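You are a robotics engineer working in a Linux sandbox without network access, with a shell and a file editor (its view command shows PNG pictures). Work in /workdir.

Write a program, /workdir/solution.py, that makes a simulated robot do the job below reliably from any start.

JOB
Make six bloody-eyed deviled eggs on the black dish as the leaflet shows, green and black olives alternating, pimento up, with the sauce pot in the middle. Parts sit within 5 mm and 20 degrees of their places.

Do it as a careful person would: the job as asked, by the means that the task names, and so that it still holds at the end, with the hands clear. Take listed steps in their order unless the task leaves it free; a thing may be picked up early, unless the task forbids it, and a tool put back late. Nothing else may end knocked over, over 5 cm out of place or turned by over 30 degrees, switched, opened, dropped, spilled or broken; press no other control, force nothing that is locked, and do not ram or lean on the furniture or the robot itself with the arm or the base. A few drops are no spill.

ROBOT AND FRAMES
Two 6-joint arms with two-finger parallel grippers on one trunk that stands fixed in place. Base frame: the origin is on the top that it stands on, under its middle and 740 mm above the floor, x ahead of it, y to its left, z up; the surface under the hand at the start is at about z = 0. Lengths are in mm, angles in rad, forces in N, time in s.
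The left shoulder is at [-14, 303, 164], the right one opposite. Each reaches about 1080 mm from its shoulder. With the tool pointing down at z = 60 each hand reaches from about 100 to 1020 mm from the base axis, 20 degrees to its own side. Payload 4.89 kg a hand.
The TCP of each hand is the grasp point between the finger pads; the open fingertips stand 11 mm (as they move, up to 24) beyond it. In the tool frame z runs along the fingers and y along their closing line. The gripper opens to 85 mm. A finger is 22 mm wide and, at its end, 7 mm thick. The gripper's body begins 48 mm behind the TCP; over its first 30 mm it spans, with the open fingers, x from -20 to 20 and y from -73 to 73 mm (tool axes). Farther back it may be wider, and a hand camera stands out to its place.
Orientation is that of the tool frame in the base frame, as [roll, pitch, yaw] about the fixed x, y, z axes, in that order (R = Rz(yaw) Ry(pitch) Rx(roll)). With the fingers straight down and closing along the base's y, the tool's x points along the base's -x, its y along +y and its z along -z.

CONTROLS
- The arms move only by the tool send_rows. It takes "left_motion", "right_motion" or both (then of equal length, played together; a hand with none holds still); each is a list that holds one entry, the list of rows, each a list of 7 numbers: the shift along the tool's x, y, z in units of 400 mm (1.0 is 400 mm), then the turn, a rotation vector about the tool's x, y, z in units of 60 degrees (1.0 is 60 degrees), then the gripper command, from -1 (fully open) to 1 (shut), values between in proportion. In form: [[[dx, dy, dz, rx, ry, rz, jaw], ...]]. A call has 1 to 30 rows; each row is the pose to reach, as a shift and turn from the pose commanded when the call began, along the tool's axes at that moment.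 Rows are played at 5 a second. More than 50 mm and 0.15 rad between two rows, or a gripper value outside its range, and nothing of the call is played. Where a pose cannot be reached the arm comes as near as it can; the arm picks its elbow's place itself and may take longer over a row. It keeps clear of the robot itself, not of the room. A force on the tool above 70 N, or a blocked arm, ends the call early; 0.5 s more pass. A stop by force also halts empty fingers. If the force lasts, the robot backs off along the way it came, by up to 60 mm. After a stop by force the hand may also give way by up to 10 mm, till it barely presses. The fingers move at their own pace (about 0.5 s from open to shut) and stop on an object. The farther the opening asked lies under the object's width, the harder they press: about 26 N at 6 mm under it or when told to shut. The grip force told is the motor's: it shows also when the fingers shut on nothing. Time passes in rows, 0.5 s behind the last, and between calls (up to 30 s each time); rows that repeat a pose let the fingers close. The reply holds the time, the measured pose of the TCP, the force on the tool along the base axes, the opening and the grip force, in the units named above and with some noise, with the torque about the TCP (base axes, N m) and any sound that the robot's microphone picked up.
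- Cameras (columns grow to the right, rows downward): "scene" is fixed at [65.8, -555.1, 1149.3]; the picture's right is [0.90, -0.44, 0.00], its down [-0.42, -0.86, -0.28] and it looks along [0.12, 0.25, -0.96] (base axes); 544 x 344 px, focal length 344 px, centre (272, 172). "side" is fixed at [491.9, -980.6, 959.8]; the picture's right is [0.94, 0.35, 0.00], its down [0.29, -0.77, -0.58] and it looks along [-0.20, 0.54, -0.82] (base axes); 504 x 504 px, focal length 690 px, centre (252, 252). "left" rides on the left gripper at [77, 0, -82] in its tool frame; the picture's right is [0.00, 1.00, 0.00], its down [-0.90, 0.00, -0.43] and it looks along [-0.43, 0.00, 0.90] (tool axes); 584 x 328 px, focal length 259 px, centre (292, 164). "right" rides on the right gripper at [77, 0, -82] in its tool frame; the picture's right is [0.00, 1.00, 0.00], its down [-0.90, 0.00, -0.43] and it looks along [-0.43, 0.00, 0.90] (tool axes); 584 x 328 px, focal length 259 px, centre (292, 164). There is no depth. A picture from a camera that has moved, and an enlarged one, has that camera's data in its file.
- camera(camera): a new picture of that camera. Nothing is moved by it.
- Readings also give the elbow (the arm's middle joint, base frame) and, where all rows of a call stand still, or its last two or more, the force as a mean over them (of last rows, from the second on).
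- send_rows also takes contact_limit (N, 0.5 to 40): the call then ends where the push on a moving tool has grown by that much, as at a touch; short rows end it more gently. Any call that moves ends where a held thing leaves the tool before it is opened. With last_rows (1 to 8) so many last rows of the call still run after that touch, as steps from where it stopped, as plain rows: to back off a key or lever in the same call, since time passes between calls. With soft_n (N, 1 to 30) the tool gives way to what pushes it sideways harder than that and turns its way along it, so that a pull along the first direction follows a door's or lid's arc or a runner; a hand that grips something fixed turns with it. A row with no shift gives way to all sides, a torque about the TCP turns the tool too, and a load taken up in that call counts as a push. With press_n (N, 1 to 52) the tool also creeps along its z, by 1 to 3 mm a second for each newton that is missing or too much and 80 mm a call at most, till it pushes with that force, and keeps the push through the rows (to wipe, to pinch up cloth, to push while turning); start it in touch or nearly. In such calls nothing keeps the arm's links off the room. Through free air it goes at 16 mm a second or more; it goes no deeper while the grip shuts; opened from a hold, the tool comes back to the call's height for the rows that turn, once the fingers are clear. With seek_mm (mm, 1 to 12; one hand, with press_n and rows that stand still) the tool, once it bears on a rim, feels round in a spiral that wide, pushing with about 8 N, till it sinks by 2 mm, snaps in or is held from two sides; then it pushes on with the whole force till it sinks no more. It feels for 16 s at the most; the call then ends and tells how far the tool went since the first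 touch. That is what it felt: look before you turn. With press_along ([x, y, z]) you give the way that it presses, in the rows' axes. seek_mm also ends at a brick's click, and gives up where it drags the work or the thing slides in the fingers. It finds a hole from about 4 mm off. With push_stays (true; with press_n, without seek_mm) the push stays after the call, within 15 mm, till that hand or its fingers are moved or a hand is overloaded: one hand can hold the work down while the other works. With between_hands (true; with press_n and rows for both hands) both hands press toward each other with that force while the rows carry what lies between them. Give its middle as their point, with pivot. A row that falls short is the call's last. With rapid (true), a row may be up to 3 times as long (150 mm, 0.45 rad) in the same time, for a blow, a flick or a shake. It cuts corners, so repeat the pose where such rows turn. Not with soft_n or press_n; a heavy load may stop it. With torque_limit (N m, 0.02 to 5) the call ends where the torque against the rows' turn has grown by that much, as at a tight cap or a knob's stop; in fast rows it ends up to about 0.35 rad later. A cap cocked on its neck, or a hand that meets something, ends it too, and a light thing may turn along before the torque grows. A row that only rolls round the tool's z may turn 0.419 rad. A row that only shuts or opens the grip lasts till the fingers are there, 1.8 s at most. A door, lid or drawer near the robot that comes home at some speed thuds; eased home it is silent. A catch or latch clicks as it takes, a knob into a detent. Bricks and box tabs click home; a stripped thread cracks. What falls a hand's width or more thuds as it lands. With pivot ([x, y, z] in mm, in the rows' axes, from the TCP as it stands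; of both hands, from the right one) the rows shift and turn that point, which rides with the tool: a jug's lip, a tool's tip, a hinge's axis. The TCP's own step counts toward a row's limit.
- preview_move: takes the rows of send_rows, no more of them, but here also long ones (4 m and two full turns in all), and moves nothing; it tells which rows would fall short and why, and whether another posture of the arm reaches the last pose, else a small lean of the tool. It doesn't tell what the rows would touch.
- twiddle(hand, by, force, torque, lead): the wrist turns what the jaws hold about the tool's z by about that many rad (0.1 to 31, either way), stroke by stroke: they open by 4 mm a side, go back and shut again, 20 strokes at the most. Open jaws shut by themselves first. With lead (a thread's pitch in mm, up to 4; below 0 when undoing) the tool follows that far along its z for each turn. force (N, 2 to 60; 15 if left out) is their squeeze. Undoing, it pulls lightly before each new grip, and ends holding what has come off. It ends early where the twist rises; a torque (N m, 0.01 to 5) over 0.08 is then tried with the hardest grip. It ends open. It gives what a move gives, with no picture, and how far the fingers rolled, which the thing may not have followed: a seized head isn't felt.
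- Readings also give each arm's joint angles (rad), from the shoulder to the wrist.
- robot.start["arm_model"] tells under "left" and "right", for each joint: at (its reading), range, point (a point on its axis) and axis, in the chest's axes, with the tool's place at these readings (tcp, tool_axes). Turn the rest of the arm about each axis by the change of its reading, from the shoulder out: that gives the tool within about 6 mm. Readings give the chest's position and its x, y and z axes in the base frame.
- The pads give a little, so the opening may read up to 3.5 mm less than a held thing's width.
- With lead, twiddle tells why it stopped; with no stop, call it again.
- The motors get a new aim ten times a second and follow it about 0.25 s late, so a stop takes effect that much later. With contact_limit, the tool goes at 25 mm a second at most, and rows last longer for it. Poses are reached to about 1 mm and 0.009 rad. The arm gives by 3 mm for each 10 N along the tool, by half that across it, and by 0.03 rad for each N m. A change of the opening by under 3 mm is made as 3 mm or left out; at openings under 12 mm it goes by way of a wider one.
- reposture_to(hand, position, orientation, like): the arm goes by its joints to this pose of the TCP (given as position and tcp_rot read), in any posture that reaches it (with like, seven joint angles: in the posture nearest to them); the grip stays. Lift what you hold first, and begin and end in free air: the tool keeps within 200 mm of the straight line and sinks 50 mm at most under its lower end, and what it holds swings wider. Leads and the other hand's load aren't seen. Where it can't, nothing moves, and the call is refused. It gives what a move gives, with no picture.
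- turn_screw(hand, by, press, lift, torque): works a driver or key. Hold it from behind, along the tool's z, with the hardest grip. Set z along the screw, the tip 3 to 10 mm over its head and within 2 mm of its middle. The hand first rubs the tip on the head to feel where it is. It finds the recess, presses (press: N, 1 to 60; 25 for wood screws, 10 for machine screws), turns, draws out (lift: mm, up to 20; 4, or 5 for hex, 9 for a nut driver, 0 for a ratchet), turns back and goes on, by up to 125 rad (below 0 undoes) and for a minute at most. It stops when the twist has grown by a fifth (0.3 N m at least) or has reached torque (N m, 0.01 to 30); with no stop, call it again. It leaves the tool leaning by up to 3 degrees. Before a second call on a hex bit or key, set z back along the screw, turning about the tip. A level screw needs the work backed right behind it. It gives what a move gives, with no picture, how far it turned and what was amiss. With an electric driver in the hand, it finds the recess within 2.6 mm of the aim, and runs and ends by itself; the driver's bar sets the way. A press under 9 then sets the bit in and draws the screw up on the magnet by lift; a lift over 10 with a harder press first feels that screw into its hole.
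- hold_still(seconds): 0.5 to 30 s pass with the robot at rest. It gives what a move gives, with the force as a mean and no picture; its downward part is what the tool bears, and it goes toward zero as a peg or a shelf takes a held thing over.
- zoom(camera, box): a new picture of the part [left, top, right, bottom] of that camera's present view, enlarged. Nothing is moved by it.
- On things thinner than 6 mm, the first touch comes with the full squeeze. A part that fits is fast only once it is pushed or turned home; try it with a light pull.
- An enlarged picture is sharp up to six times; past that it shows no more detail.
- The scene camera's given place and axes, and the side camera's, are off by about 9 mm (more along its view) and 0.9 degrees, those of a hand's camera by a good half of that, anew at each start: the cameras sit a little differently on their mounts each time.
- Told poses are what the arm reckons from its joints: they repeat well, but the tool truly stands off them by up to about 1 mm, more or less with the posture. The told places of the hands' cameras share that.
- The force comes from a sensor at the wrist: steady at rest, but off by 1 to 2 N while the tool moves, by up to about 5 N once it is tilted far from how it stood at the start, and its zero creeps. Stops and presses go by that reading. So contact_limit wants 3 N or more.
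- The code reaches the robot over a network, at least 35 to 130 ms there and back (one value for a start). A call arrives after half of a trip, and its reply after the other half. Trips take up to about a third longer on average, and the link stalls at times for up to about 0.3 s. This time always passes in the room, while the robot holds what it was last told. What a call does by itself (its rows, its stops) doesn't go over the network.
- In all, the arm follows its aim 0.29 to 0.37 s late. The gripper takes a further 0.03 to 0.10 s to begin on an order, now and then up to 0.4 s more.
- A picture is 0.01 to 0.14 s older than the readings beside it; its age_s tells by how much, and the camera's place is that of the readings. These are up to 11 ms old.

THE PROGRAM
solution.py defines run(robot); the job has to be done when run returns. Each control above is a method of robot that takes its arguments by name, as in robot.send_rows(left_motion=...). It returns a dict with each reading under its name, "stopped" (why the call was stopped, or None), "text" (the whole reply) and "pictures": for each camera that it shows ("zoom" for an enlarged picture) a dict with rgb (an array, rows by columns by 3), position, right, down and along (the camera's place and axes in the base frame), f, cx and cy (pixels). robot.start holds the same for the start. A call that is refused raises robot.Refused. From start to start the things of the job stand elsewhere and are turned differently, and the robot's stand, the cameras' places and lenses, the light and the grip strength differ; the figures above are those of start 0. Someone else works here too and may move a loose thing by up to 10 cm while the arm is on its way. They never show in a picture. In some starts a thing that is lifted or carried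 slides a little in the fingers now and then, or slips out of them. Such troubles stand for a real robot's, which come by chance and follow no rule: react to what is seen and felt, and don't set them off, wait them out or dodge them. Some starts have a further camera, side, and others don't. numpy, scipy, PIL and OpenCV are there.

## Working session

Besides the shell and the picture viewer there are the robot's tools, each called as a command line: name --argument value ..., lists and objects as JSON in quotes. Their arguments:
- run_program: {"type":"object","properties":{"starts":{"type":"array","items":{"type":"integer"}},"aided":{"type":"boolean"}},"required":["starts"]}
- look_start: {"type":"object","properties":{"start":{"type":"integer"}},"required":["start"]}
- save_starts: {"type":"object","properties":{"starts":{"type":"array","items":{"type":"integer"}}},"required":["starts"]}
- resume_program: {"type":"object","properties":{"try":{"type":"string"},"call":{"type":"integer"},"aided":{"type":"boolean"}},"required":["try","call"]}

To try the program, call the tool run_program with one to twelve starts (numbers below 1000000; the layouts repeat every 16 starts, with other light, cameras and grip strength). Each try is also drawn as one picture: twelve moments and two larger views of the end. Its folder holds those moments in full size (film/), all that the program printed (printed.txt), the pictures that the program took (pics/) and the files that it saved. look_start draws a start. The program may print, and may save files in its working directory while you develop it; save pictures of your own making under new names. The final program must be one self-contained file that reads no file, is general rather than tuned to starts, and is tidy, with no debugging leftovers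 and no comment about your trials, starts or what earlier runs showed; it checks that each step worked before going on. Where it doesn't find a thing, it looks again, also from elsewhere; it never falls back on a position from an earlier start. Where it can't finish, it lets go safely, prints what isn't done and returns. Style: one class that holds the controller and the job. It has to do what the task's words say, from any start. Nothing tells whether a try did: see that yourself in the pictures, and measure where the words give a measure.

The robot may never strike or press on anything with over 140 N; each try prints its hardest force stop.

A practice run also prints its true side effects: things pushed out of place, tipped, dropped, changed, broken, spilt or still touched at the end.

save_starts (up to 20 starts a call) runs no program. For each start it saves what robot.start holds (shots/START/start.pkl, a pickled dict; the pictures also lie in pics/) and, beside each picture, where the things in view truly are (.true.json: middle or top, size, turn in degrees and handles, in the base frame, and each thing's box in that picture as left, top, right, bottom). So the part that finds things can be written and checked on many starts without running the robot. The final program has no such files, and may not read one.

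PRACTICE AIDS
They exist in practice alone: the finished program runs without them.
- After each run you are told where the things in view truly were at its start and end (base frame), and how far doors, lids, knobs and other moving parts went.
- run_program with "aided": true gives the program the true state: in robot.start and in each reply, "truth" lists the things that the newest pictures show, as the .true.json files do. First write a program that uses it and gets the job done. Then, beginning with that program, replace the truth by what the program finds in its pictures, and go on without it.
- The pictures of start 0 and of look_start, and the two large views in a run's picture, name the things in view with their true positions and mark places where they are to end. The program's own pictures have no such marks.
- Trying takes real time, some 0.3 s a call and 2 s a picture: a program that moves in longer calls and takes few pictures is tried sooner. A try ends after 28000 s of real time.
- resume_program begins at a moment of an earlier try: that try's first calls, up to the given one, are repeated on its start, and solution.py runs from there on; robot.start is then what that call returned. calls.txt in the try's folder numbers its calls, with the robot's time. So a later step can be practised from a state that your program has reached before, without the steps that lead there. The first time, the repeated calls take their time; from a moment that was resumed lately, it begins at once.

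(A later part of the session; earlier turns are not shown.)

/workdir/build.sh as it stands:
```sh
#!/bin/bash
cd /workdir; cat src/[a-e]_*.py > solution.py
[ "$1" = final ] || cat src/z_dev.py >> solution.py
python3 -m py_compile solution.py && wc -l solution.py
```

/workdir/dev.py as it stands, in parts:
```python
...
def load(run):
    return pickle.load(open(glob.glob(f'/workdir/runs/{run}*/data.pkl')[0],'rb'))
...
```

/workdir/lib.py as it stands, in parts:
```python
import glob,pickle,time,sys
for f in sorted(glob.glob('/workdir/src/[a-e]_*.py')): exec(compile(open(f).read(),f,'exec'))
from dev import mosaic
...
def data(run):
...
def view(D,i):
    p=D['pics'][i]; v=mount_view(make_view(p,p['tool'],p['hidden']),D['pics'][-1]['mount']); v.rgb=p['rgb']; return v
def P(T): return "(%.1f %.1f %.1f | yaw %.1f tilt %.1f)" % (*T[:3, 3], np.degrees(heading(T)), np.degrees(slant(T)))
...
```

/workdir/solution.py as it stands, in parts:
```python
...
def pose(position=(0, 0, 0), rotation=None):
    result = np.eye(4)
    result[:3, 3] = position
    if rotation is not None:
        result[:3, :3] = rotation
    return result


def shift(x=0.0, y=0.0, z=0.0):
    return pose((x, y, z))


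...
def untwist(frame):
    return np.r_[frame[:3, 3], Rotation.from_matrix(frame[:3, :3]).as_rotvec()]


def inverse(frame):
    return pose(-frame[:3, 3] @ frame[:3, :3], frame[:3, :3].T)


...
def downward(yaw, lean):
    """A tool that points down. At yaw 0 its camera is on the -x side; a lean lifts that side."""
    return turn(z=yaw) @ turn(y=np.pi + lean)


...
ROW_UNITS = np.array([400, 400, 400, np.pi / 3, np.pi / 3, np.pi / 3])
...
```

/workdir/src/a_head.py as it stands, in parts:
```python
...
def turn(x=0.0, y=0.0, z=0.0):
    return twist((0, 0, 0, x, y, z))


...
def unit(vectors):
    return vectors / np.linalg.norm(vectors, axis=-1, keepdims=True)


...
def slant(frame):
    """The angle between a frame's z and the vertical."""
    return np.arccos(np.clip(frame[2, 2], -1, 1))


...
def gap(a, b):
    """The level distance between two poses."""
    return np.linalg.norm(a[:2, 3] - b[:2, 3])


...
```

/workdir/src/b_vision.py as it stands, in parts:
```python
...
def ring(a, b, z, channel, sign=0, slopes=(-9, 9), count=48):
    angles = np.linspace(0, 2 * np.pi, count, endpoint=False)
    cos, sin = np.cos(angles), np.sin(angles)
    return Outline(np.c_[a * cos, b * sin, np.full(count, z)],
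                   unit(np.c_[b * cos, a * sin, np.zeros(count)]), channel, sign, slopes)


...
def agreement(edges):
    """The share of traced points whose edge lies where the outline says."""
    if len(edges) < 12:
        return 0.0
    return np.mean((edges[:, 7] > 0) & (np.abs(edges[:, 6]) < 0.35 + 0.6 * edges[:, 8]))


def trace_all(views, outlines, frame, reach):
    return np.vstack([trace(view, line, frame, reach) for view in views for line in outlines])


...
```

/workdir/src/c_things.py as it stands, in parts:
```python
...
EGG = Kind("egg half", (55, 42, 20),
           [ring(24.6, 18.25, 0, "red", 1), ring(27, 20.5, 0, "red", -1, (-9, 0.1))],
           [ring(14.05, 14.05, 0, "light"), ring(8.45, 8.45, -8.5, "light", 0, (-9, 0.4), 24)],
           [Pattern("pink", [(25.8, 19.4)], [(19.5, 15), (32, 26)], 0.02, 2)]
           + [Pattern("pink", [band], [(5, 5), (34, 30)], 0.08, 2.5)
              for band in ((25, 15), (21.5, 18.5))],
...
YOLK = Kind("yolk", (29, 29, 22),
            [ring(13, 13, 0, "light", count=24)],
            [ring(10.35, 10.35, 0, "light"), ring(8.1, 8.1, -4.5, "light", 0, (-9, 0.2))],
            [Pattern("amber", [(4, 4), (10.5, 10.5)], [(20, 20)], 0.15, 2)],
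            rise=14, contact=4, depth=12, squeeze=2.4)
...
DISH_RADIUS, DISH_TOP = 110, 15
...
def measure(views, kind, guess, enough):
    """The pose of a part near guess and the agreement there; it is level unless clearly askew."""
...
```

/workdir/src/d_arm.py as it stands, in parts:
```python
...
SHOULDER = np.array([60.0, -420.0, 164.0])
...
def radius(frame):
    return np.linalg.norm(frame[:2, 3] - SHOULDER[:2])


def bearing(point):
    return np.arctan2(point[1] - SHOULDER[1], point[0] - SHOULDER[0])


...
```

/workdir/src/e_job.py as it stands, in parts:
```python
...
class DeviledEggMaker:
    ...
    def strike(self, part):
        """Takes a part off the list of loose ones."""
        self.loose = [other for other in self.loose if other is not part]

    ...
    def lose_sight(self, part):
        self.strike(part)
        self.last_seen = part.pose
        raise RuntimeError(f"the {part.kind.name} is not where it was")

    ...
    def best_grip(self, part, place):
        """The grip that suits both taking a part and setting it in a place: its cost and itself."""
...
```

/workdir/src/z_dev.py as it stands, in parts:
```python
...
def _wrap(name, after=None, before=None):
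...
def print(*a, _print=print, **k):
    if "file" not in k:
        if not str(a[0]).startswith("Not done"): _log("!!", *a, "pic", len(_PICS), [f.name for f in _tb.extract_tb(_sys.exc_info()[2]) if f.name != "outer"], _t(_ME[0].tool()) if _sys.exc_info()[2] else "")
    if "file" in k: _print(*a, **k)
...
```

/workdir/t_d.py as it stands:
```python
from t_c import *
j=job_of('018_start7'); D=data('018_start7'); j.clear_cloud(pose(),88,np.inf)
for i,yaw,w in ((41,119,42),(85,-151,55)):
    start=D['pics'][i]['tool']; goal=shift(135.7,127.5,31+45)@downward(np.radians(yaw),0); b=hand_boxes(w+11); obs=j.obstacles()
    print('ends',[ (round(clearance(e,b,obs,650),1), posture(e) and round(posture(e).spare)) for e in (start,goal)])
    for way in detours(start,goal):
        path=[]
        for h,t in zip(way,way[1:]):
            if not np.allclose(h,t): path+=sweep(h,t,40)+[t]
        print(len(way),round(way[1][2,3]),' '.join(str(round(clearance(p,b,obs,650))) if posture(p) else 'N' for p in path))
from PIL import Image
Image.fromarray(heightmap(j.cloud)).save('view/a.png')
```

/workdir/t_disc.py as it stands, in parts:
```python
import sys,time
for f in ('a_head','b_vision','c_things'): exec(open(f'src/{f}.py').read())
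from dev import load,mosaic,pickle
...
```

```bash
cd /workdir && python3 - <<'E'
import pickle,numpy as np
from PIL import Image
ims=[]
for s in range(16):
    d=pickle.load(open(f'shots/{s}/start.pkl','rb'))
    print(s,d['left_position'],d['right_position'],np.round(d['left_joint angles'],2),list(d['pictures']))
from lib import data
for run in ('018_start2','018_start3','018_start7','018_start9','018_start10','018_start12','016_start1','016_start4'):
    D=data(run); ims.append(D['pics'][24]['rgb'])
Image.fromarray(np.vstack([np.hstack(ims[k:k+2]) for k in range(0,8,2)])).save('view/a.png')
E
```

```text
0 [475.0, -1.7, 287.3] [207.9, -916.1, 344.9] [0.56 0.21 0.   1.49 1.7  1.57 0.56] ['scene', 'right', 'left', 'side']
1 [473.0, -41.5, 245.6] [371.9, -471.4, 295.3] [0.62 0.29 0.   1.5  1.78 1.57 0.62] ['scene', 'right', 'left', 'side']
2 [474.7, -13.6, 251.2] [152.2, -794.6, 286.4] [0.58 0.24 0.   1.54 1.79 1.57 0.58] ['scene', 'right', 'left', 'side']
3 [560.4, -21.6, 329.8] [165.1, -805.8, 336.1] [0.52 0.39 0.   1.14 1.53 1.57 0.52] ['scene', 'right', 'left', 'side']
4 [475.7, -5.1, 271.7] [206.5, -925.1, 246.7] [0.57 0.22 0.   1.52 1.74 1.57 0.57] ['scene', 'right', 'left', 'side']
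5 [474.1, -22.9, 255.4] [156.9, -798.5, 242.4] [0.6  0.26 0.   1.52 1.77 1.57 0.6 ] ['scene', 'right', 'left', 'side']
6 [385.4, -51.6, 344.4] [206.0, -923.9, 255.2] [0.73 0.15 0.   1.41 1.57 1.57 0.73] ['scene', 'right', 'left', 'side']
7 [470.1, -66.4, 277.8] [398.2, -480.9, 242.7] [0.66 0.32 0.   1.38 1.69 1.57 0.66] ['scene', 'right', 'left', 'side']
8 [474.2, -15.1, 254.0] [518.2, -570.4, 283.1] [0.58 0.24 0.   1.54 1.78 1.57 0.58] ['scene', 'right', 'left', 'side']
9 [560.4, -36.3, 316.8] [207.2, -911.8, 243.4] [0.54 0.42 0.   1.14 1.56 1.57 0.54] ['scene', 'right', 'left', 'side']
10 [475.0, -0.2, 292.6] [419.2, -494.0, 335.7] [0.56 0.2  0.   1.48 1.69 1.57 0.56] ['scene', 'right', 'left', 'side']
11 [468.8, -77.9, 248.1] [391.3, -479.6, 346.8] [0.67 0.35 0.   1.41 1.76 1.57 0.67] ['scene', 'right', 'left', 'side']
12 [387.7, -29.6, 344.1] [206.9, -919.1, 241.0] [0.7  0.11 0.   1.46 1.57 1.57 0.7 ] ['scene', 'right', 'left', 'side']
13 [386.1, -46.8, 331.2] [207.1, -921.1, 305.4] [0.72 0.14 0.   1.46 1.6  1.57 0.72] ['scene', 'right', 'left', 'side']
14 [387.4, -30.1, 325.8] [206.9, -921.7, 286.5] [0.7  0.11 0.   1.5  1.62 1.57 0.7 ] ['scene', 'right', 'left', 'side']
15 [472.6, -45.8, 257.8] [207.2, -916.4, 279.9] [0.63 0.29 0.   1.46 1.75 1.57 0.63] ['scene', 'right', 'left', 'side']
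```

View /workdir/view/a.png

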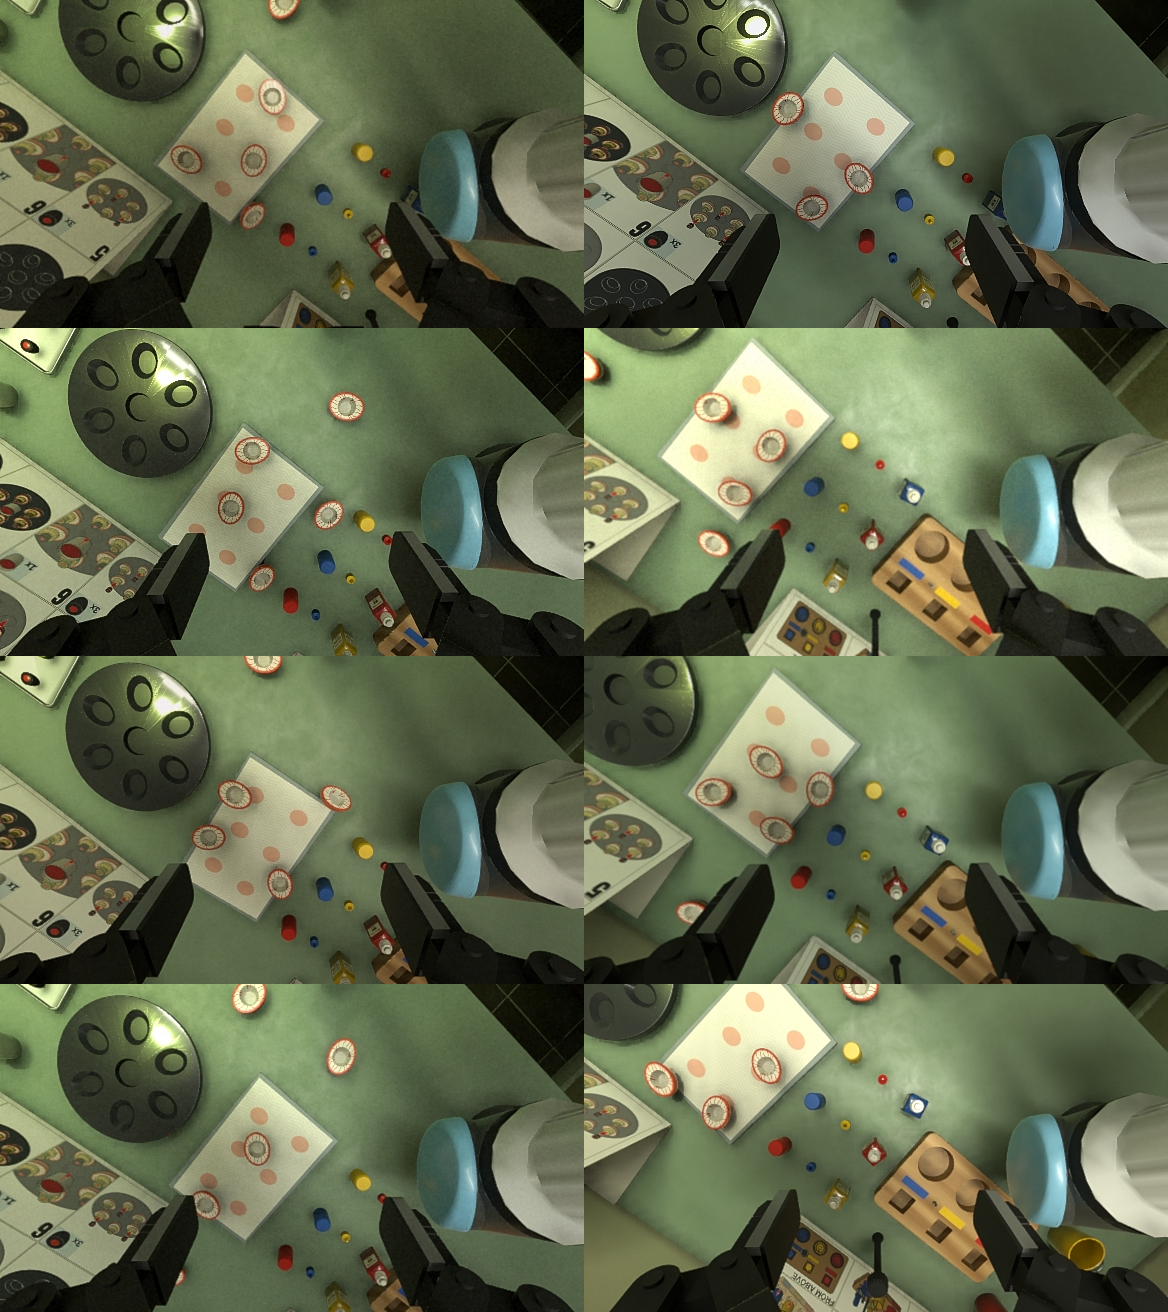

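```bash
cd /workdir && cat src/[a-d]_*.py > solution.py && cat >> solution.py <<'E'

def run(robot):
    from PIL import Image
    r = robot.start
    def tool(h="right"): return pose(r[h+"_position"], Rotation.from_euler("xyz", r[h+"_tcp_rot"]).as_matrix())
    def rows(path, jaw, h="right"): return [(untwist(inverse(tool(h)) @ p) / ROW_UNITS).tolist() + [jaw] for p in path]
    L = tool("left"); r = robot.send_rows(left_motion=[rows([pose(p, L[:3,:3]) for p in np.linspace(L[:3,3], (400,520,420), 20)], -1, "left")])
    ims=[]; cur=(0,0)
    for nxt in ((-1.57,0),(-1.57,-0.5),(-2.4,-0.5),(-0.7,-0.5)):
        r = robot.send_rows(left_motion=[rows([shift(400,520,420)@downward(*a) for a in np.linspace(cur,nxt,16)], -1, "left")]); cur=nxt
        ims.append(robot.camera(camera="left")["pictures"]["left"]["rgb"])
    Image.fromarray(np.vstack([np.hstack(ims[:2]),np.hstack(ims[2:])]).astype(np.uint8)).save("look.png")
E
```

```text
(no output)
```

run_program --starts '[4]' --aided true

```text
start 4: the program crashed; ended at 12 s after 6 calls; force stops 0; side effects: none; picture: runs/020_start4/film.png
truly, at the start (base frame, mm): deviled egg dish middle [341.0, -346.0, 8.0], turned -88.0 degrees; dyed egg half middle [92.0, -147.0, 10.0], turned -176.0 degrees; yolk ball middle [87.0, -544.0, 15.0], turned -89.0 degrees; green olive middle [193.0, -548.0, 11.0], turned -89.0 degrees; dyed egg half middle [74.0, -224.0, 10.0], turned -23.0 degrees; yolk ball middle [89.0, -606.0, 15.0], turned -89.0 degrees; black olive middle [195.0, -604.0, 11.0], turned -89.0 degrees; dyed egg half middle [122.0, -31.0, 10.0], turned -56.0 degrees; yolk ball middle [90.0, -668.0, 15.0], turned -89.0 degrees; green olive middle [242.0, -659.0, 11.0], turned -89.0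 degrees; dyed egg half middle [411.0, -87.0, 19.0], turned -160.0 degrees; yolk ball middle [145.0, -543.0, 15.0], turned -89.0 degrees; black olive middle [196.0, -660.0, 11.0], turned -89.0 degrees; dyed egg half middle [302.0, -66.0, 19.0], turned 66.0 degrees; yolk ball middle [147.0, -605.0, 15.0], turned -89.0 degrees; green olive middle [241.0, -603.0, 11.0], turned -89.0 degrees
truly, at the end (base frame, mm): deviled egg dish middle [341.0, -346.0, 8.0], turned -88.0 degrees; dyed egg half middle [92.0, -147.0, 10.0], turned -176.0 degrees; yolk ball middle [87.0, -544.0, 15.0], turned -89.0 degrees; green olive middle [193.0, -548.0, 11.0], turned -89.0 degrees; dyed egg half middle [74.0, -224.0, 10.0], turned -23.0 degrees; yolk ball middle [89.0, -606.0, 15.0], turned -89.0 degrees; black olive middle [195.0, -604.0, 11.0], turned -89.0 degrees; dyed egg half middle [122.0, -31.0, 10.0], turned -56.0 degrees; yolk ball middle [90.0, -668.0, 15.0], turned -89.0 degrees; green olive middle [242.0, -659.0, 11.0], turned -89.0 degrees; dyed egg half middle [411.0, -87.0, 19.0], turned -160.0 degrees; yolk ball middle [145.0, -543.0, 15.0], turned -89.0 degrees; black olive middle [196.0, -660.0, 11.0], turned -89.0 degrees; dyed egg half middle [302.0, -66.0, 19.0], turned 66.0 degrees; yolk ball middle [147.0, -605.0, 15.0], turned -89.0 degrees; green olive middle [241.0, -603.0, 11.0], turned -89.0 degrees
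Traceback (most recent call last):
  File "solution.py", line 680, in run
    r = robot.send_rows(left_motion=[rows([shift(400,520,420)@downward(*a) for a in np.linspace(cur,nxt,16)], -1, "left")]); cur=nxt
Refused: row 1 steps farther than a row can; nothing moved
```

View /workdir/runs/020_start4/look.png

```text
The path /workdir/runs/020_start4/look.png does not exist. Please provide a valid path.
```

```bash
cd /workdir && python3 - <<'E'
s=open('solution.py').read()
s=s.replace("((-1.57,0),(-1.57,-0.5),(-2.4,-0.5),(-0.7,-0.5))","((1.57,0),(1.57,-0.6),(0.8,-0.6),(0.8,0))").replace("shift(400,520,420)@downward(*a)","shift(400,520-60*a[1],420)@downward(*a)")
open('solution.py','w').write(s)
E
```

```text
(no output)
```

run_program --starts '[4]' --aided true

```text
start 4: the program ran to its end; ended at 21 s after 9 calls; force stops 0; side effects: none; picture: runs/021_start4/film.png
truly, at the start (base frame, mm): deviled egg dish middle [341.0, -346.0, 8.0], turned -88.0 degrees; dyed egg half middle [92.0, -147.0, 10.0], turned -176.0 degrees; yolk ball middle [87.0, -544.0, 15.0], turned -89.0 degrees; green olive middle [193.0, -548.0, 11.0], turned -89.0 degrees; dyed egg half middle [74.0, -224.0, 10.0], turned -23.0 degrees; yolk ball middle [89.0, -606.0, 15.0], turned -89.0 degrees; black olive middle [195.0, -604.0, 11.0], turned -89.0 degrees; dyed egg half middle [122.0, -31.0, 10.0], turned -56.0 degrees; yolk ball middle [90.0, -668.0, 15.0], turned -89.0 degrees; green olive middle [242.0, -659.0, 11.0], turned -89.0 degrees; dyed egg half middle [411.0, -87.0, 19.0], turned -160.0 degrees; yolk ball middle [145.0, -543.0, 15.0], turned -89.0 degrees; black olive middle [196.0, -660.0, 11.0], turned -89.0 degrees; dyed egg half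 middle [302.0, -66.0, 19.0], turned 66.0 degrees; yolk ball middle [147.0, -605.0, 15.0], turned -89.0 degrees; green olive middle [241.0, -603.0, 11.0], turned -89.0 degrees
truly, at the end (base frame, mm): deviled egg dish middle [341.0, -346.0, 8.0], turned -88.0 degrees; dyed egg half middle [92.0, -147.0, 10.0], turned -176.0 degrees; yolk ball middle [87.0, -544.0, 15.0], turned -89.0 degrees; green olive middle [193.0, -548.0, 11.0], turned -89.0 degrees; dyed egg half middle [74.0, -224.0, 10.0], turned -23.0 degrees; yolk ball middle [89.0, -606.0, 15.0], turned -89.0 degrees; black olive middle [195.0, -604.0, 11.0], turned -89.0 degrees; dyed egg half middle [122.0, -31.0, 10.0], turned -56.0 degrees; yolk ball middle [90.0, -668.0, 15.0], turned -89.0 degrees; green olive middle [242.0, -659.0, 11.0], turned -89.0 degrees; dyed egg half middle [411.0, -87.0, 19.0], turned -160.0 degrees; yolk ball middle [145.0, -543.0, 15.0], turned -89.0 degrees; black olive middle [196.0, -660.0, 11.0], turned -89.0 degrees; dyed egg half middle [302.0, -66.0, 19.0], turned 66.0 degrees; yolk ball middle [147.0, -605.0, 15.0], turned -89.0 degrees; green olive middle [241.0, -603.0, 11.0], turned -89.0 degrees
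```

View /workdir/runs/021_start4/look.png

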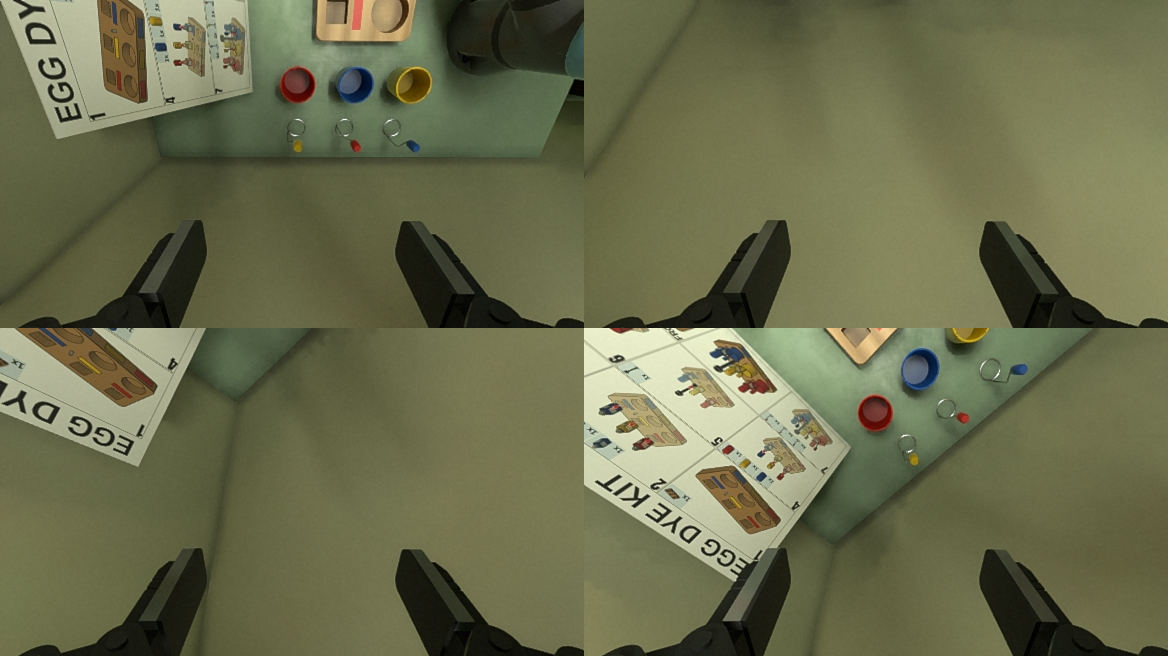

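```bash
cd /workdir && cat > sub.py <<'E'
def sub(p,a,b):
    p='/workdir/src/'+{'a':'a_head','b':'b_vision','c':'c_things','d':'d_arm','e':'e_job','z':'z_dev'}[p]+'.py'
    s=open(p).read(); assert s.count(a)==1,(p,a,s.count(a)); open(p,'w').write(s.replace(a,b))
E
python3 - <<'E'
from sub import sub
sub('b','''    Gives the pose and the agreement there.
''','''    Gives the pose and the agreement there, which is nil if the fit has run away.
''')
sub('b','''    return frame, agreement(trace_all(views, outlines, frame, 1.5))
''','''    if slant(frame) > 0.95 or np.linalg.norm((frame - start)[:3, 3]) > 6 + 2 * slack[0]:
        return start, 0.0
    return frame, agreement(trace_all(views, outlines, frame, 1.5))
''')
sub('d','''    """The corners of ways from start to goal: straight, then ever higher, also by the middle ring."""
    def at(tool, z, reach=None):
        level = unit(tool[:2, 3] - SHOULDER[:2]) * (reach or radius(tool))
        return pose((*(SHOULDER[:2] + level), z), tool[:3, :3])

    yield [start, goal]
    for z in max(start[2, 3], goal[2, 3]) + np.array([0, 30, 80, 160, 280]):
        yield [start, at(start, z), at(goal, z), goal]
        yield [start, at(start, z), at(start, z, 330), at(goal, z, 330), at(goal, z), goal]
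''','''    """The corners of ways from start to goal: straight, then ever higher, also by the open middle."""
    def over(tool, z):
        return shift(z=z - tool[2, 3]) @ tool

    def in_the_open(tool, z):
        angle = min(bearing(tool[:3, 3]), 0.85)
        return pose((*(SHOULDER[:2] + 350 * np.array([np.cos(angle), np.sin(angle)])), z), tool[:3, :3])

    yield [start, goal]
    heights = max(start[2, 3], goal[2, 3]) + np.array([0, 30, 80, 160, 280])
    for z in heights:
        yield [start, over(start, z), over(goal, z), goal]
        yield [start, over(start, z), in_the_open(start, z), in_the_open(goal, z), over(goal, z), goal]
    for z in heights[1:]:
        yield [start, in_the_open(start, z), in_the_open(goal, z), goal]
''')
sub('e','''        raise RuntimeError(f"the {part.kind.name} cannot be gripped")
''','''        return self.lose_sight(part, "cannot be gripped")
''')
sub('e','''    def lose_sight(self, part):
        self.strike(part)
        self.last_seen = part.pose
        raise RuntimeError(f"the {part.kind.name} is not where it was")
''','''    def lose_sight(self, part, reason="is not where it was"):
        """Forgets a part, so that it is looked for anew."""
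        self.strike(part)
        self.last_seen = part.pose
        raise RuntimeError(f"the {part.kind.name} {reason}")
''')
sub('e','''        """The loose part for a place: one that lies on the dish, else a handy one near the arm."""
        fitting = [part for part in self.loose if part.kind is place.kind and part.colour == place.colour]
        fitting.sort(key=lambda part: radius(part.pose))
        stray = [part for part in fitting if gap(part.pose, self.dish) < DISH_RADIUS]
        if stray or place.kind is not EGG:
            return (stray + fitting + [None])[0]
        return min(fitting, key=lambda part: self.best_grip(part, place)[0], default=None)
''','''        """The loose part for a place: one that lies on the dish, else a handy one near the arm."""
        fitting = [part for part in self.loose if part.kind is place.kind and part.colour == place.colour]
        fitting.sort(key=lambda part: radius(part.pose))
        stray = [part for part in fitting if gap(part.pose, self.dish) < DISH_RADIUS]
        if stray or len(fitting) < 2:
            return (stray + fitting + [None])[0]
        if place.kind is EGG:
            return min(fitting, key=lambda part: self.best_grip(part, place)[0])
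        return next((part for part in fitting if self.best_grip(part, place)[1]), fitting[0])
''')
sub('z','_wrap("lose_sight", None, lambda s, p:','_wrap("lose_sight", None, lambda s, p, *a:')
E
./build.sh; python3 t_d.py | cut -c1-200 | grep -v N; cat > t_e.py <<'E'
from lib import *
D=data('018_start7')
V=[view(D,i) for i in range(134,138)]
r=measure(V,YOLK,shift(277,-290,26),0.85); print(P(r[0]),r[1])
from PIL import Image
Image.fromarray(np.vstack([np.hstack([v.rgb for v in V[k:k+2]]) for k in (0,2)])).save('view/a.png')
E
python3 t_e.py
```

```text
1448 solution.py
ends [(np.float64(25.0), 23), (np.float64(25.0), 3)]
6 76 25 25 25 25 25 25 25 25 25 25 25 25 25 25 25 25 25 25 25 25 25 25 25 25 25 25 25 25 25 25 25 25 25 25 25 25 25 25 25 25 25 25 25 25
6 106 25 25 25 25 25 25 25 25 25 25 25 25 25 25 25 25 25 25 25 25 25 25 25 25 25 25 25 25 25 25 25 25 25 25 25 25 25 25 25 25 25 25 25 25 25 25 25
4 106 25 25 25 25 25 25 25 25 25 25 25 25 25 25 25 25 25 25 25 25 25 25 25 25 25 25 25 25 25 25 25 25 25 25 25 25 25 25 25 25 25 25
4 156 25 25 25 25 25 25 25 25 25 25 25 25 25 25 25 25 25 25 25 25 25 25 25 25 25 25 25 25 25 25 25 25 25 25 25 25 25 25 25 25 25 25
4 236 25 25 25 25 25 25 25 25 25 25 25 25 25 25 25 25 25 25 25 25 25 25 25 25 25 25 25 25 25 25 25 25 25 25 25 25 25 25 25 25 25 25 25 25
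4 356 25 25 25 25 25 25 25 25 25 25 25 25 25 25 25 25 25 25 25 25 25 25 25 25 25 25 25 25 25 25 25 25 25 25 25 25 25 25 25 25 25 25 25 25 25 25
ends [(np.float64(25.0), 81), (np.float64(25.0), 3)]
(278.4 -278.3 29.0 | yaw -0.0 tilt 0.0) 0.09438202247191012
```

View /workdir/view/a.png

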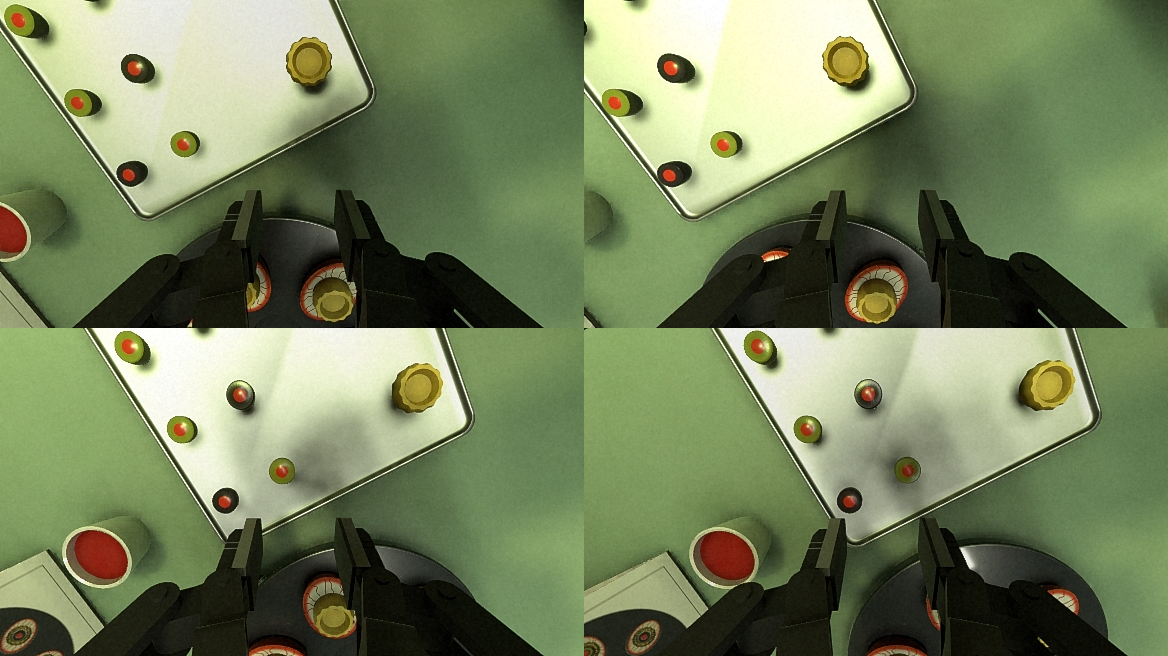

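```bash
cd /workdir && python3 - <<'E'
from sub import sub
sub('d','''        angle = min(bearing(tool[:3, 3]), 0.85)
        return pose((*(SHOULDER[:2] + 350 * np.array([np.cos(angle), np.sin(angle)])), z), tool[:3, :3])
''','''        angle = bearing(tool[:3, 3])
        return (shift(*SHOULDER[:2]) @ turn(z=min(angle, 0.85)) @ shift(360, 0, z)
                @ turn(z=-angle) @ pose(rotation=tool[:3, :3]))
''')
E
./build.sh; python3 t_d.py | cut -c1-200 | grep -v N
```

```text
1449 solution.py
ends [(np.float64(25.0), 23), (np.float64(25.0), 3)]
6 76 25 25 25 25 25 25 25 25 25 25 25 25 25 25 25 25 25 25 25 25 25 25 25 25 25 25 25 25 25 25 25 25 25 25 25 25 25 25 25 25 25 25 25
6 106 25 25 25 25 25 25 25 25 25 25 25 25 25 25 25 25 25 25 25 25 25 25 25 25 25 25 25 25 25 25 25 25 25 25 25 25 25 25 25 25 25 25 25 25 25 25
4 106 25 25 25 25 25 25 25 25 25 25 25 25 25 25 25 25 25 25 25 25 25 25 25 25 25 25 25 25 25 25 25 25 25 25 25 25 25 25 25 25 25 25
4 156 25 25 25 25 25 25 25 25 25 25 25 25 25 25 25 25 25 25 25 25 25 25 25 25 25 25 25 25 25 25 25 25 25 25 25 25 25 25 25 25 25 25
4 236 25 25 25 25 25 25 25 25 25 25 25 25 25 25 25 25 25 25 25 25 25 25 25 25 25 25 25 25 25 25 25 25 25 25 25 25 25 25 25 25 25 25 25
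4 356 25 25 25 25 25 25 25 25 25 25 25 25 25 25 25 25 25 25 25 25 25 25 25 25 25 25 25 25 25 25 25 25 25 25 25 25 25 25 25 25 25 25 25 25 25 25
ends [(np.float64(25.0), 81), (np.float64(25.0), 3)]
6 76 25 25 25 25 25 25 25 25 25 25 25 25 25 25 25 25 25 25 25 25 25 25 25 25 25 25 25 25 25 25 25 25 25 25 25 25 25 25 25 25 25 25 25 25 25 25 25 25 25 25
6 106 25 25 25 25 25 25 25 25 25 25 25 25 25 25 25 25 25 25 25 25 25 25 25 25 25 25 25 25 25 25 25 25 25 25 25 25 25 25 25 25 25 25 25 25 25 25 25 25 25 25 25 25
4 106 25 25 25 25 25 25 25 25 25 25 25 25 25 25 25 25 25 25 25 25 25 25 25 25 25 25 25 25 25 25 25 25 25 25 25 25 25 25 25 25 25 25 25 25 25 25 25 25
4 156 25 25 25 25 25 25 25 25 25 25 25 25 25 25 25 25 25 25 25 25 25 25 25 25 25 25 25 25 25 25 25 25 25 25 25 25 25 25 25 25 25 25 25 25 25 25 25 25 25
4 236 25 25 25 25 25 25 25 25 25 25 25 25 25 25 25 25 25 25 25 25 25 25 25 25 25 25 25 25 25 25 25 25 25 25 25 25 25 25 25 25 25 25 25 25 25 25 25 25 25 25
4 356 25 25 25 25 25 25 25 25 25 25 25 25 25 25 25 25 25 25 25 25 25 25 25 25 25 25 25 25 25 25 25 25 25 25 25 25 25 25 25 25 25 25 25 25 25 25 25 25 25 25 25 25 25
```

run_program --starts '[2,9,7,8,0,6,13]' --aided true

```text
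start 2: the program ran to its end; ended at 774 s after 565 calls; force stops 0; side effects: none; picture: runs/022_start2/film.png
truly, at the start (base frame, mm): deviled egg dish middle [286.0, -174.0, 8.0], turned -91.0 degrees; dyed egg half middle [229.0, 55.0, 19.0], turned 54.0 degrees; yolk ball middle [203.0, -343.0, 15.0], turned -88.0 degrees; green olive middle [309.0, -345.0, 11.0], turned -88.0 degrees; dyed egg half middle [394.0, 11.0, 19.0], turned 92.0 degrees; yolk ball middle [205.0, -405.0, 15.0], turned -88.0 degrees; black olive middle [311.0, -401.0, 11.0], turned -88.0 degrees; dyed egg half middle [325.0, 95.0, 19.0], turned 23.0 degrees; yolk ball middle [207.0, -467.0, 15.0], turned -88.0 degrees; green olive middle [359.0, -455.0, 11.0], turned -88.0 degrees; dyed egg half middle [56.0, -116.0, 10.0], turned -102.0 degrees; yolk ball middle [261.0, -341.0, 15.0], turned -88.0 degrees; black olive middle [313.0, -457.0, 11.0], turned -88.0 degrees; dyed egg half middle [111.0, -19.0, 10.0], turned 0.0 degrees; yolk ball middle [263.0, -403.0, 15.0], turned -88.0 degrees; green olive middle [357.0, -399.0, 11.0], turned -88.0 degrees
truly, at the end (base frame, mm): deviled egg dish middle [286.0, -174.0, 8.0], turned -91.0 degrees; dyed egg half middle [228.0, -139.0, 18.0], turned -31.0 degrees; yolk ball middle [228.0, -139.0, 30.0], turned -68.0 degrees; green olive middle [226.0, -208.0, 44.0], turned -60.0 degrees; dyed egg half middle [345.0, -209.0, 18.0], turned -30.0 degrees; yolk ball middle [226.0, -207.0, 31.0], turned -13.0 degrees; black olive middle [285.0, -243.0, 44.0], turned -69.0 degrees; dyed egg half middle [286.0, -242.0, 18.0], turned 89.0 degrees; yolk ball middle [286.0, -242.0, 30.0], turned -59.0 degrees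; green olive middle [288.0, -107.0, 44.0], turned -14.0 degrees; dyed egg half middle [226.0, -207.0, 18.0], turned -151.0 degrees; yolk ball middle [346.0, -142.0, 30.0], turned -90.0 degrees; black olive middle [228.0, -138.0, 44.0], turned -15.0 degrees; dyed egg half middle [288.0, -107.0, 18.0], turned -91.0 degrees; yolk ball middle [345.0, -209.0, 31.0], turned -15.0 degrees; green olive middle [346.0, -209.0, 44.0], turned -43.0 degrees
placed 19 setbacks 0

start 9: the program ran to its end; ended at 811 s after 559 calls; force stops 0; side effects: none; picture: runs/022_start9/film.png
truly, at the start (base frame, mm): deviled egg dish middle [257.0, -309.0, 8.0], turned -5.0 degrees; dyed egg half middle [337.0, -18.0, 19.0], turned 3.0 degrees; yolk ball middle [282.0, -479.0, 15.0], turned -96.0 degrees; green olive middle [387.0, -495.0, 11.0], turned -96.0 degrees; dyed egg half middle [348.0, -118.0, 19.0], turned -35.0 degrees; yolk ball middle [276.0, -541.0, 15.0], turned -96.0 degrees; black olive middle [381.0, -551.0, 11.0], turned -96.0 degrees; dyed egg half middle [78.0, -79.0, 10.0], turned 93.0 degrees; yolk ball middle [270.0, -603.0, 15.0], turned -96.0 degrees; green olive middle [422.0, -611.0, 11.0], turned -96.0 degrees; dyed egg half middle [435.0, -18.0, 19.0], turned 121.0 degrees; yolk ball middle [340.0, -485.0, 15.0], turned -96.0 degrees; black olive middle [376.0, -607.0, 11.0], turned -96.0 degrees; dyed egg half middle [425.0, -306.0, 10.0], turned 102.0 degrees; yolk ball middle [334.0, -546.0, 15.0], turned -96.0 degrees; green olive middle [427.0, -556.0, 11.0], turned -96.0 degrees
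truly, at the end (base frame, mm): deviled egg dish middle [257.0, -309.0, 8.0], turned -5.0 degrees; dyed egg half middle [228.0, -247.0, 18.0], turned 115.0 degrees; yolk ball middle [218.0, -365.0, 31.0], turned -51.0 degrees; green olive middle [219.0, -364.0, 44.0], turned -71.0 degrees; dyed egg half middle [296.0, -253.0, 18.0], turned -124.0 degrees; yolk ball middle [189.0, -303.0, 30.0], turned 32.0 degrees; black olive middle [189.0, -302.0, 44.0], turned -5.0 degrees; dyed egg half middle [286.0, -372.0, 18.0], turned 115.0 degrees; yolk ball middle [286.0, -372.0, 30.0], turned -41.0 degrees; green olive middle [325.0, -315.0, 44.0], turned -57.0 degrees; dyed egg half middle [325.0, -314.0, 18.0], turned 175.0 degrees; yolk ball middle [228.0, -247.0, 30.0], turned -26.0 degrees; black olive middle [285.0, -372.0, 44.0], turned -70.0 degrees; dyed egg half middle [189.0, -303.0, 18.0], turned -4.0 degrees; yolk ball middle [325.0, -314.0, 30.0], turned -127.0 degrees; green olive middle [228.0, -247.0, 44.0], turned -5.0 degrees
placed 19 setbacks 1

start 7: the program ran to its end; ended at 858 s after 602 calls; force stops 0; side effects: none; picture: runs/022_start7/film.png
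truly, at the start (base frame, mm): deviled egg dish middle [339.0, -117.0, 8.0], turned -93.0 degrees; dyed egg half middle [373.0, 89.0, 19.0], turned -154.0 degrees; yolk ball middle [219.0, -293.0, 15.0], turned -87.0 degrees; green olive middle [326.0, -293.0, 11.0], turned -87.0 degrees; dyed egg half middle [157.0, -176.0, 10.0], turned 149.0 degrees; yolk ball middle [223.0, -355.0, 15.0], turned -87.0 degrees; black olive middle [328.0, -349.0, 11.0], turned -87.0 degrees; dyed egg half middle [441.0, 203.0, 12.0], turned 11.0 degrees; yolk ball middle [226.0, -417.0, 15.0], turned -87.0 degrees; green olive middle [377.0, -403.0, 11.0], turned -87.0 degrees; dyed egg half middle [135.0, 128.0, 10.0], turned 119.0 degrees; yolk ball middle [277.0, -290.0, 15.0], turned -87.0 degrees; black olive middle [331.0, -405.0, 11.0], turned -87.0 degrees; dyed egg half middle [279.0, 59.0, 19.0], turned 138.0 degrees; yolk ball middle [280.0, -352.0, 15.0], turned -87.0 degrees; green olive middle [374.0, -347.0, 11.0], turned -87.0 degrees
truly, at the end (base frame, mm): deviled egg dish middle [339.0, -117.0, 8.0], turned -93.0 degrees; dyed egg half middle [342.0, -49.0, 18.0], turned -93.0 degrees; yolk ball middle [336.0, -184.0, 31.0], turned -136.0 degrees; green olive middle [278.0, -148.0, 44.0], turned 31.0 degrees; dyed egg half middle [396.0, -154.0, 18.0], turned 147.0 degrees; yolk ball middle [400.0, -85.0, 30.0], turned -61.0 degrees; black olive middle [282.0, -80.0, 44.0], turned -30.0 degrees; dyed egg half middle [282.0, -80.0, 18.0], turned -33.0 degrees; yolk ball middle [278.0, -148.0, 30.0], turned -33.0 degrees; green olive middle [396.0, -154.0, 44.0], turned -62.0 degrees; dyed egg half middle [278.0, -148.0, 18.0], turned 27.0 degrees; yolk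 ball middle [342.0, -49.0, 30.0], turned -91.0 degrees; black olive middle [335.0, -185.0, 44.0], turned -2.0 degrees; dyed egg half middle [336.0, -184.0, 18.0], turned 87.0 degrees; yolk ball middle [396.0, -154.0, 30.0], turned -33.0 degrees; green olive middle [342.0, -49.0, 44.0], turned -30.0 degrees
placed 19 setbacks 2

start 8: the program ran to its end; ended at 787 s after 579 calls; force stops 0; side effects: none; picture: runs/022_start8/film.png
truly, at the start (base frame, mm): deviled egg dish middle [198.0, -125.0, 8.0], turned -90.0 degrees; dyed egg half middle [179.0, 24.0, 10.0], turned 4.0 degrees; yolk ball middle [223.0, -297.0, 15.0], turned -89.0 degrees; green olive middle [329.0, -302.0, 11.0], turned -89.0 degrees; dyed egg half middle [358.0, -20.0, 10.0], turned 80.0 degrees; yolk ball middle [224.0, -359.0, 15.0], turned -89.0 degrees; black olive middle [330.0, -358.0, 11.0], turned -89.0 degrees; dyed egg half middle [85.0, 45.0, 10.0], turned -177.0 degrees; yolk ball middle [224.0, -421.0, 15.0], turned -89.0 degrees; green olive middle [376.0, -413.0, 11.0], turned -89.0 degrees; dyed egg half middle [271.0, 200.0, 19.0], turned -124.0 degrees; yolk ball middle [281.0, -296.0, 15.0], turned -89.0 degrees; black olive middle [330.0, -414.0, 11.0], turned -89.0 degrees; dyed egg half middle [372.0, 84.0, 19.0], turned -177.0 degrees; yolk ball middle [282.0, -358.0, 15.0], turned -89.0 degrees; green olive middle [376.0, -357.0, 11.0], turned -89.0 degrees
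truly, at the end (base frame, mm): deviled egg dish middle [198.0, -125.0, 8.0], turned -90.0 degrees; dyed egg half middle [198.0, -193.0, 18.0], turned -89.0 degrees; yolk ball middle [257.0, -159.0, 30.0], turned -29.0 degrees; green olive middle [139.0, -160.0, 44.0], turned -29.0 degrees; dyed egg half middle [257.0, -92.0, 18.0], turned -151.0 degrees; yolk ball middle [139.0, -159.0, 30.0], turned 30.0 degrees; black olive middle [138.0, -90.0, 44.0], turned 46.0 degrees; dyed egg half middle [199.0, -57.0, 18.0], turned -90.0 degrees; yolk ball middle [198.0, -193.0, 31.0], turned -75.0 degrees; green olive middle [256.0, -160.0, 44.0], turned -36.0 degrees; dyed egg half middle [257.0, -159.0, 18.0], turned 150.0 degrees; yolk ball middle [199.0, -57.0, 31.0], turned 15.0 degrees; black olive middle [197.0, -193.0, 44.0], turned -74.0 degrees; dyed egg half middle [139.0, -159.0, 18.0], turned -150.0 degrees; yolk ball middle [257.0, -92.0, 30.0], turned 30.0 degrees; green olive middle [200.0, -57.0, 44.0], turned -29.0 degrees
placed 19 setbacks 1

start 0: the program ran to its end; ended at 753 s after 540 calls; force stops 0; side effects: none; picture: runs/022_start0/film.png
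truly, at the start (base frame, mm): deviled egg dish middle [373.0, -308.0, 8.0], turned -91.0 degrees; yolk ball middle [215.0, -488.0, 15.0], turned -86.0 degrees; green olive middle [321.0, -487.0, 11.0], turned -86.0 degrees; dyed egg half middle [100.0, -88.0, 10.0], turned 77.0 degrees; yolk ball middle [219.0, -550.0, 15.0], turned -86.0 degrees; black olive middle [325.0, -543.0, 11.0], turned -86.0 degrees; dyed egg half middle [232.0, -134.0, 19.0], turned 114.0 degrees; yolk ball middle [223.0, -612.0, 15.0], turned -86.0 degrees; green olive middle [375.0, -596.0, 11.0], turned -86.0 degrees; dyed egg half middle [319.0, -127.0, 19.0], turned 124.0 degrees; yolk ball middle [273.0, -484.0, 15.0], turned -86.0 degrees; black olive middle [329.0, -599.0, 11.0], turned -86.0 degrees; dyed egg half middle [528.0, -71.0, 10.0], turned -88.0 degrees; yolk ball middle [277.0, -546.0, 15.0], turned -86.0 degrees; green olive middle [371.0, -540.0, 11.0], turned -86.0 degrees; dyed egg half middle [406.0, -99.0, 19.0], turned 134.0 degrees
truly, at the end (base frame, mm): deviled egg dish middle [373.0, -308.0, 8.0], turned -91.0 degrees; dyed egg half middle [431.0, -344.0, 18.0], turned 148.0 degrees; yolk ball middle [313.0, -341.0, 30.0], turned -30.0 degrees; green olive middle [315.0, -273.0, 44.0], turned -45.0 degrees; dyed egg half middle [374.0, -240.0, 18.0], turned 89.0 degrees; yolk ball middle [315.0, -273.0, 31.0], turned -13.0 degrees; black olive middle [313.0, -341.0, 44.0], turned -41.0 degrees; dyed egg half middle [313.0, -341.0, 18.0], turned 30.0 degrees; yolk ball middle [431.0, -344.0, 30.0], turned -27.0 degrees; green olive middle [433.0, -274.0, 44.0], turned -26.0 degrees; dyed egg half middle [315.0, -273.0, 18.0], turned -31.0 degrees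; yolk ball middle [372.0, -376.0, 30.0], turned 170.0 degrees; black olive middle [431.0, -343.0, 44.0], turned -37.0 degrees; dyed egg half middle [372.0, -376.0, 18.0], turned -91.0 degrees; yolk ball middle [374.0, -240.0, 30.0], turned -7.0 degrees; green olive middle [371.0, -376.0, 44.0], turned -73.0 degrees
placed 19 setbacks 0

start 6: the program ran to its end; ended at 2024 s after 1503 calls; force stops 0; side effects: none; picture: runs/022_start6/film.png
truly, at the start (base frame, mm): deviled egg dish middle [264.0, -367.0, 8.0], turned -92.0 degrees; dyed egg half middle [221.0, -56.0, 19.0], turned 18.0 degrees; yolk ball middle [189.0, -534.0, 15.0], turned -90.0 degrees; green olive middle [295.0, -540.0, 11.0], turned -90.0 degrees; dyed egg half middle [90.0, -153.0, 10.0], turned -144.0 degrees; yolk ball middle [189.0, -596.0, 15.0], turned -90.0 degrees; black olive middle [295.0, -596.0, 11.0], turned -90.0 degrees; dyed egg half middle [336.0, -50.0, 19.0], turned 13.0 degrees; yolk ball middle [189.0, -658.0, 15.0], turned -90.0 degrees; green olive middle [341.0, -652.0, 11.0], turned -90.0 degrees; dyed egg half middle [221.0, -154.0, 19.0], turned -83.0 degrees; yolk ball middle [247.0, -534.0, 15.0], turned -90.0 degrees; black olive middle [295.0, -652.0, 11.0], turned -90.0 degrees; dyed egg half middle [436.0, -80.0, 19.0], turned -36.0 degrees; yolk ball middle [247.0, -596.0, 15.0], turned -90.0 degrees; green olive middle [341.0, -596.0, 11.0], turned -90.0 degrees
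truly, at the end (base frame, mm): deviled egg dish middle [264.0, -367.0, 8.0], turned -92.0 degrees; dyed egg half middle [261.0, -436.0, 18.0], turned -93.0 degrees; yolk ball middle [201.0, -399.0, 31.0], turned -13.0 degrees; green olive middle [206.0, -331.0, 44.0], turned -12.0 degrees; dyed egg half middle [207.0, -331.0, 18.0], turned 149.0 degrees; yolk ball middle [207.0, -331.0, 31.0], turned -18.0 degrees; black olive middle [203.0, -397.0, 44.0], turned -50.0 degrees; dyed egg half middle [322.0, -404.0, 18.0], turned -32.0 degrees; yolk ball middle [322.0, -404.0, 31.0], turned -48.0 degrees; green olive middle [324.0, -336.0, 44.0], turned -32.0 degrees; dyed egg half middle [201.0, -399.0, 18.0], turned -150.0 degrees; yolk ball middle [261.0, -436.0, 30.0], turned -3.0 degrees; black olive middle [322.0, -401.0, 44.0], turned -73.0 degrees; dyed egg half middle [266.0, -299.0, 18.0], turned -92.0 degrees; yolk ball middle [267.0, -299.0, 31.0], turned -17.0 degrees; green olive middle [261.0, -436.0, 44.0], turned 162.0 degrees
placed 18 setbacks 20

start 13: the program ran to its end; ended at 698 s after 531 calls; force stops 0; side effects: none; picture: runs/022_start13/film.png
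truly, at the start (base frame, mm): deviled egg dish middle [324.0, -311.0, 8.0], turned -88.0 degrees; dyed egg half middle [129.0, -20.0, 10.0], turned 38.0 degrees; yolk ball middle [290.0, -494.0, 15.0], turned -85.0 degrees; green olive middle [396.0, -491.0, 11.0], turned -85.0 degrees; dyed egg half middle [474.0, -153.0, 19.0], turned -168.0 degrees; yolk ball middle [295.0, -556.0, 15.0], turned -85.0 degrees; black olive middle [401.0, -547.0, 11.0], turned -85.0 degrees; dyed egg half middle [70.0, -209.0, 10.0], turned 53.0 degrees; yolk ball middle [300.0, -618.0, 15.0], turned -85.0 degrees; green olive middle [451.0, -598.0, 11.0], turned -85.0 degrees; dyed egg half middle [268.0, -107.0, 19.0], turned 140.0 degrees; yolk ball middle [347.0, -489.0, 15.0], turned -85.0 degrees; black olive middle [406.0, -602.0, 11.0], turned -85.0 degrees; dyed egg half middle [493.0, 10.0, 10.0], turned -82.0 degrees; yolk ball middle [353.0, -551.0, 15.0], turned -85.0 degrees; green olive middle [446.0, -543.0, 11.0], turned -85.0 degrees
truly, at the end (base frame, mm): deviled egg dish middle [324.0, -311.0, 8.0], turned -88.0 degrees; dyed egg half middle [382.0, -275.0, 18.0], turned 33.0 degrees; yolk ball middle [265.0, -348.0, 30.0], turned -55.0 degrees; green olive middle [263.0, -280.0, 44.0], turned -40.0 degrees; dyed egg half middle [263.0, -279.0, 18.0], turned 152.0 degrees; yolk ball middle [263.0, -279.0, 30.0], turned -22.0 degrees; black olive middle [264.0, -348.0, 44.0], turned -22.0 degrees; dyed egg half middle [384.0, -343.0, 18.0], turned -28.0 degrees; yolk ball middle [321.0, -244.0, 30.0], turned -20.0 degrees; green olive middle [325.0, -379.0, 44.0], turned -100.0 degrees; dyed egg half middle [326.0, -380.0, 18.0], turned 92.0 degrees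; yolk ball middle [326.0, -380.0, 30.0], turned -65.0 degrees; black olive middle [321.0, -243.0, 44.0], turned 7.0 degrees; dyed egg half middle [321.0, -244.0, 18.0], turned -88.0 degrees; yolk ball middle [384.0, -343.0, 30.0], turned 7.0 degrees; green olive middle [380.0, -275.0, 44.0], turned -128.0 degrees
placed 19 setbacks 0
```

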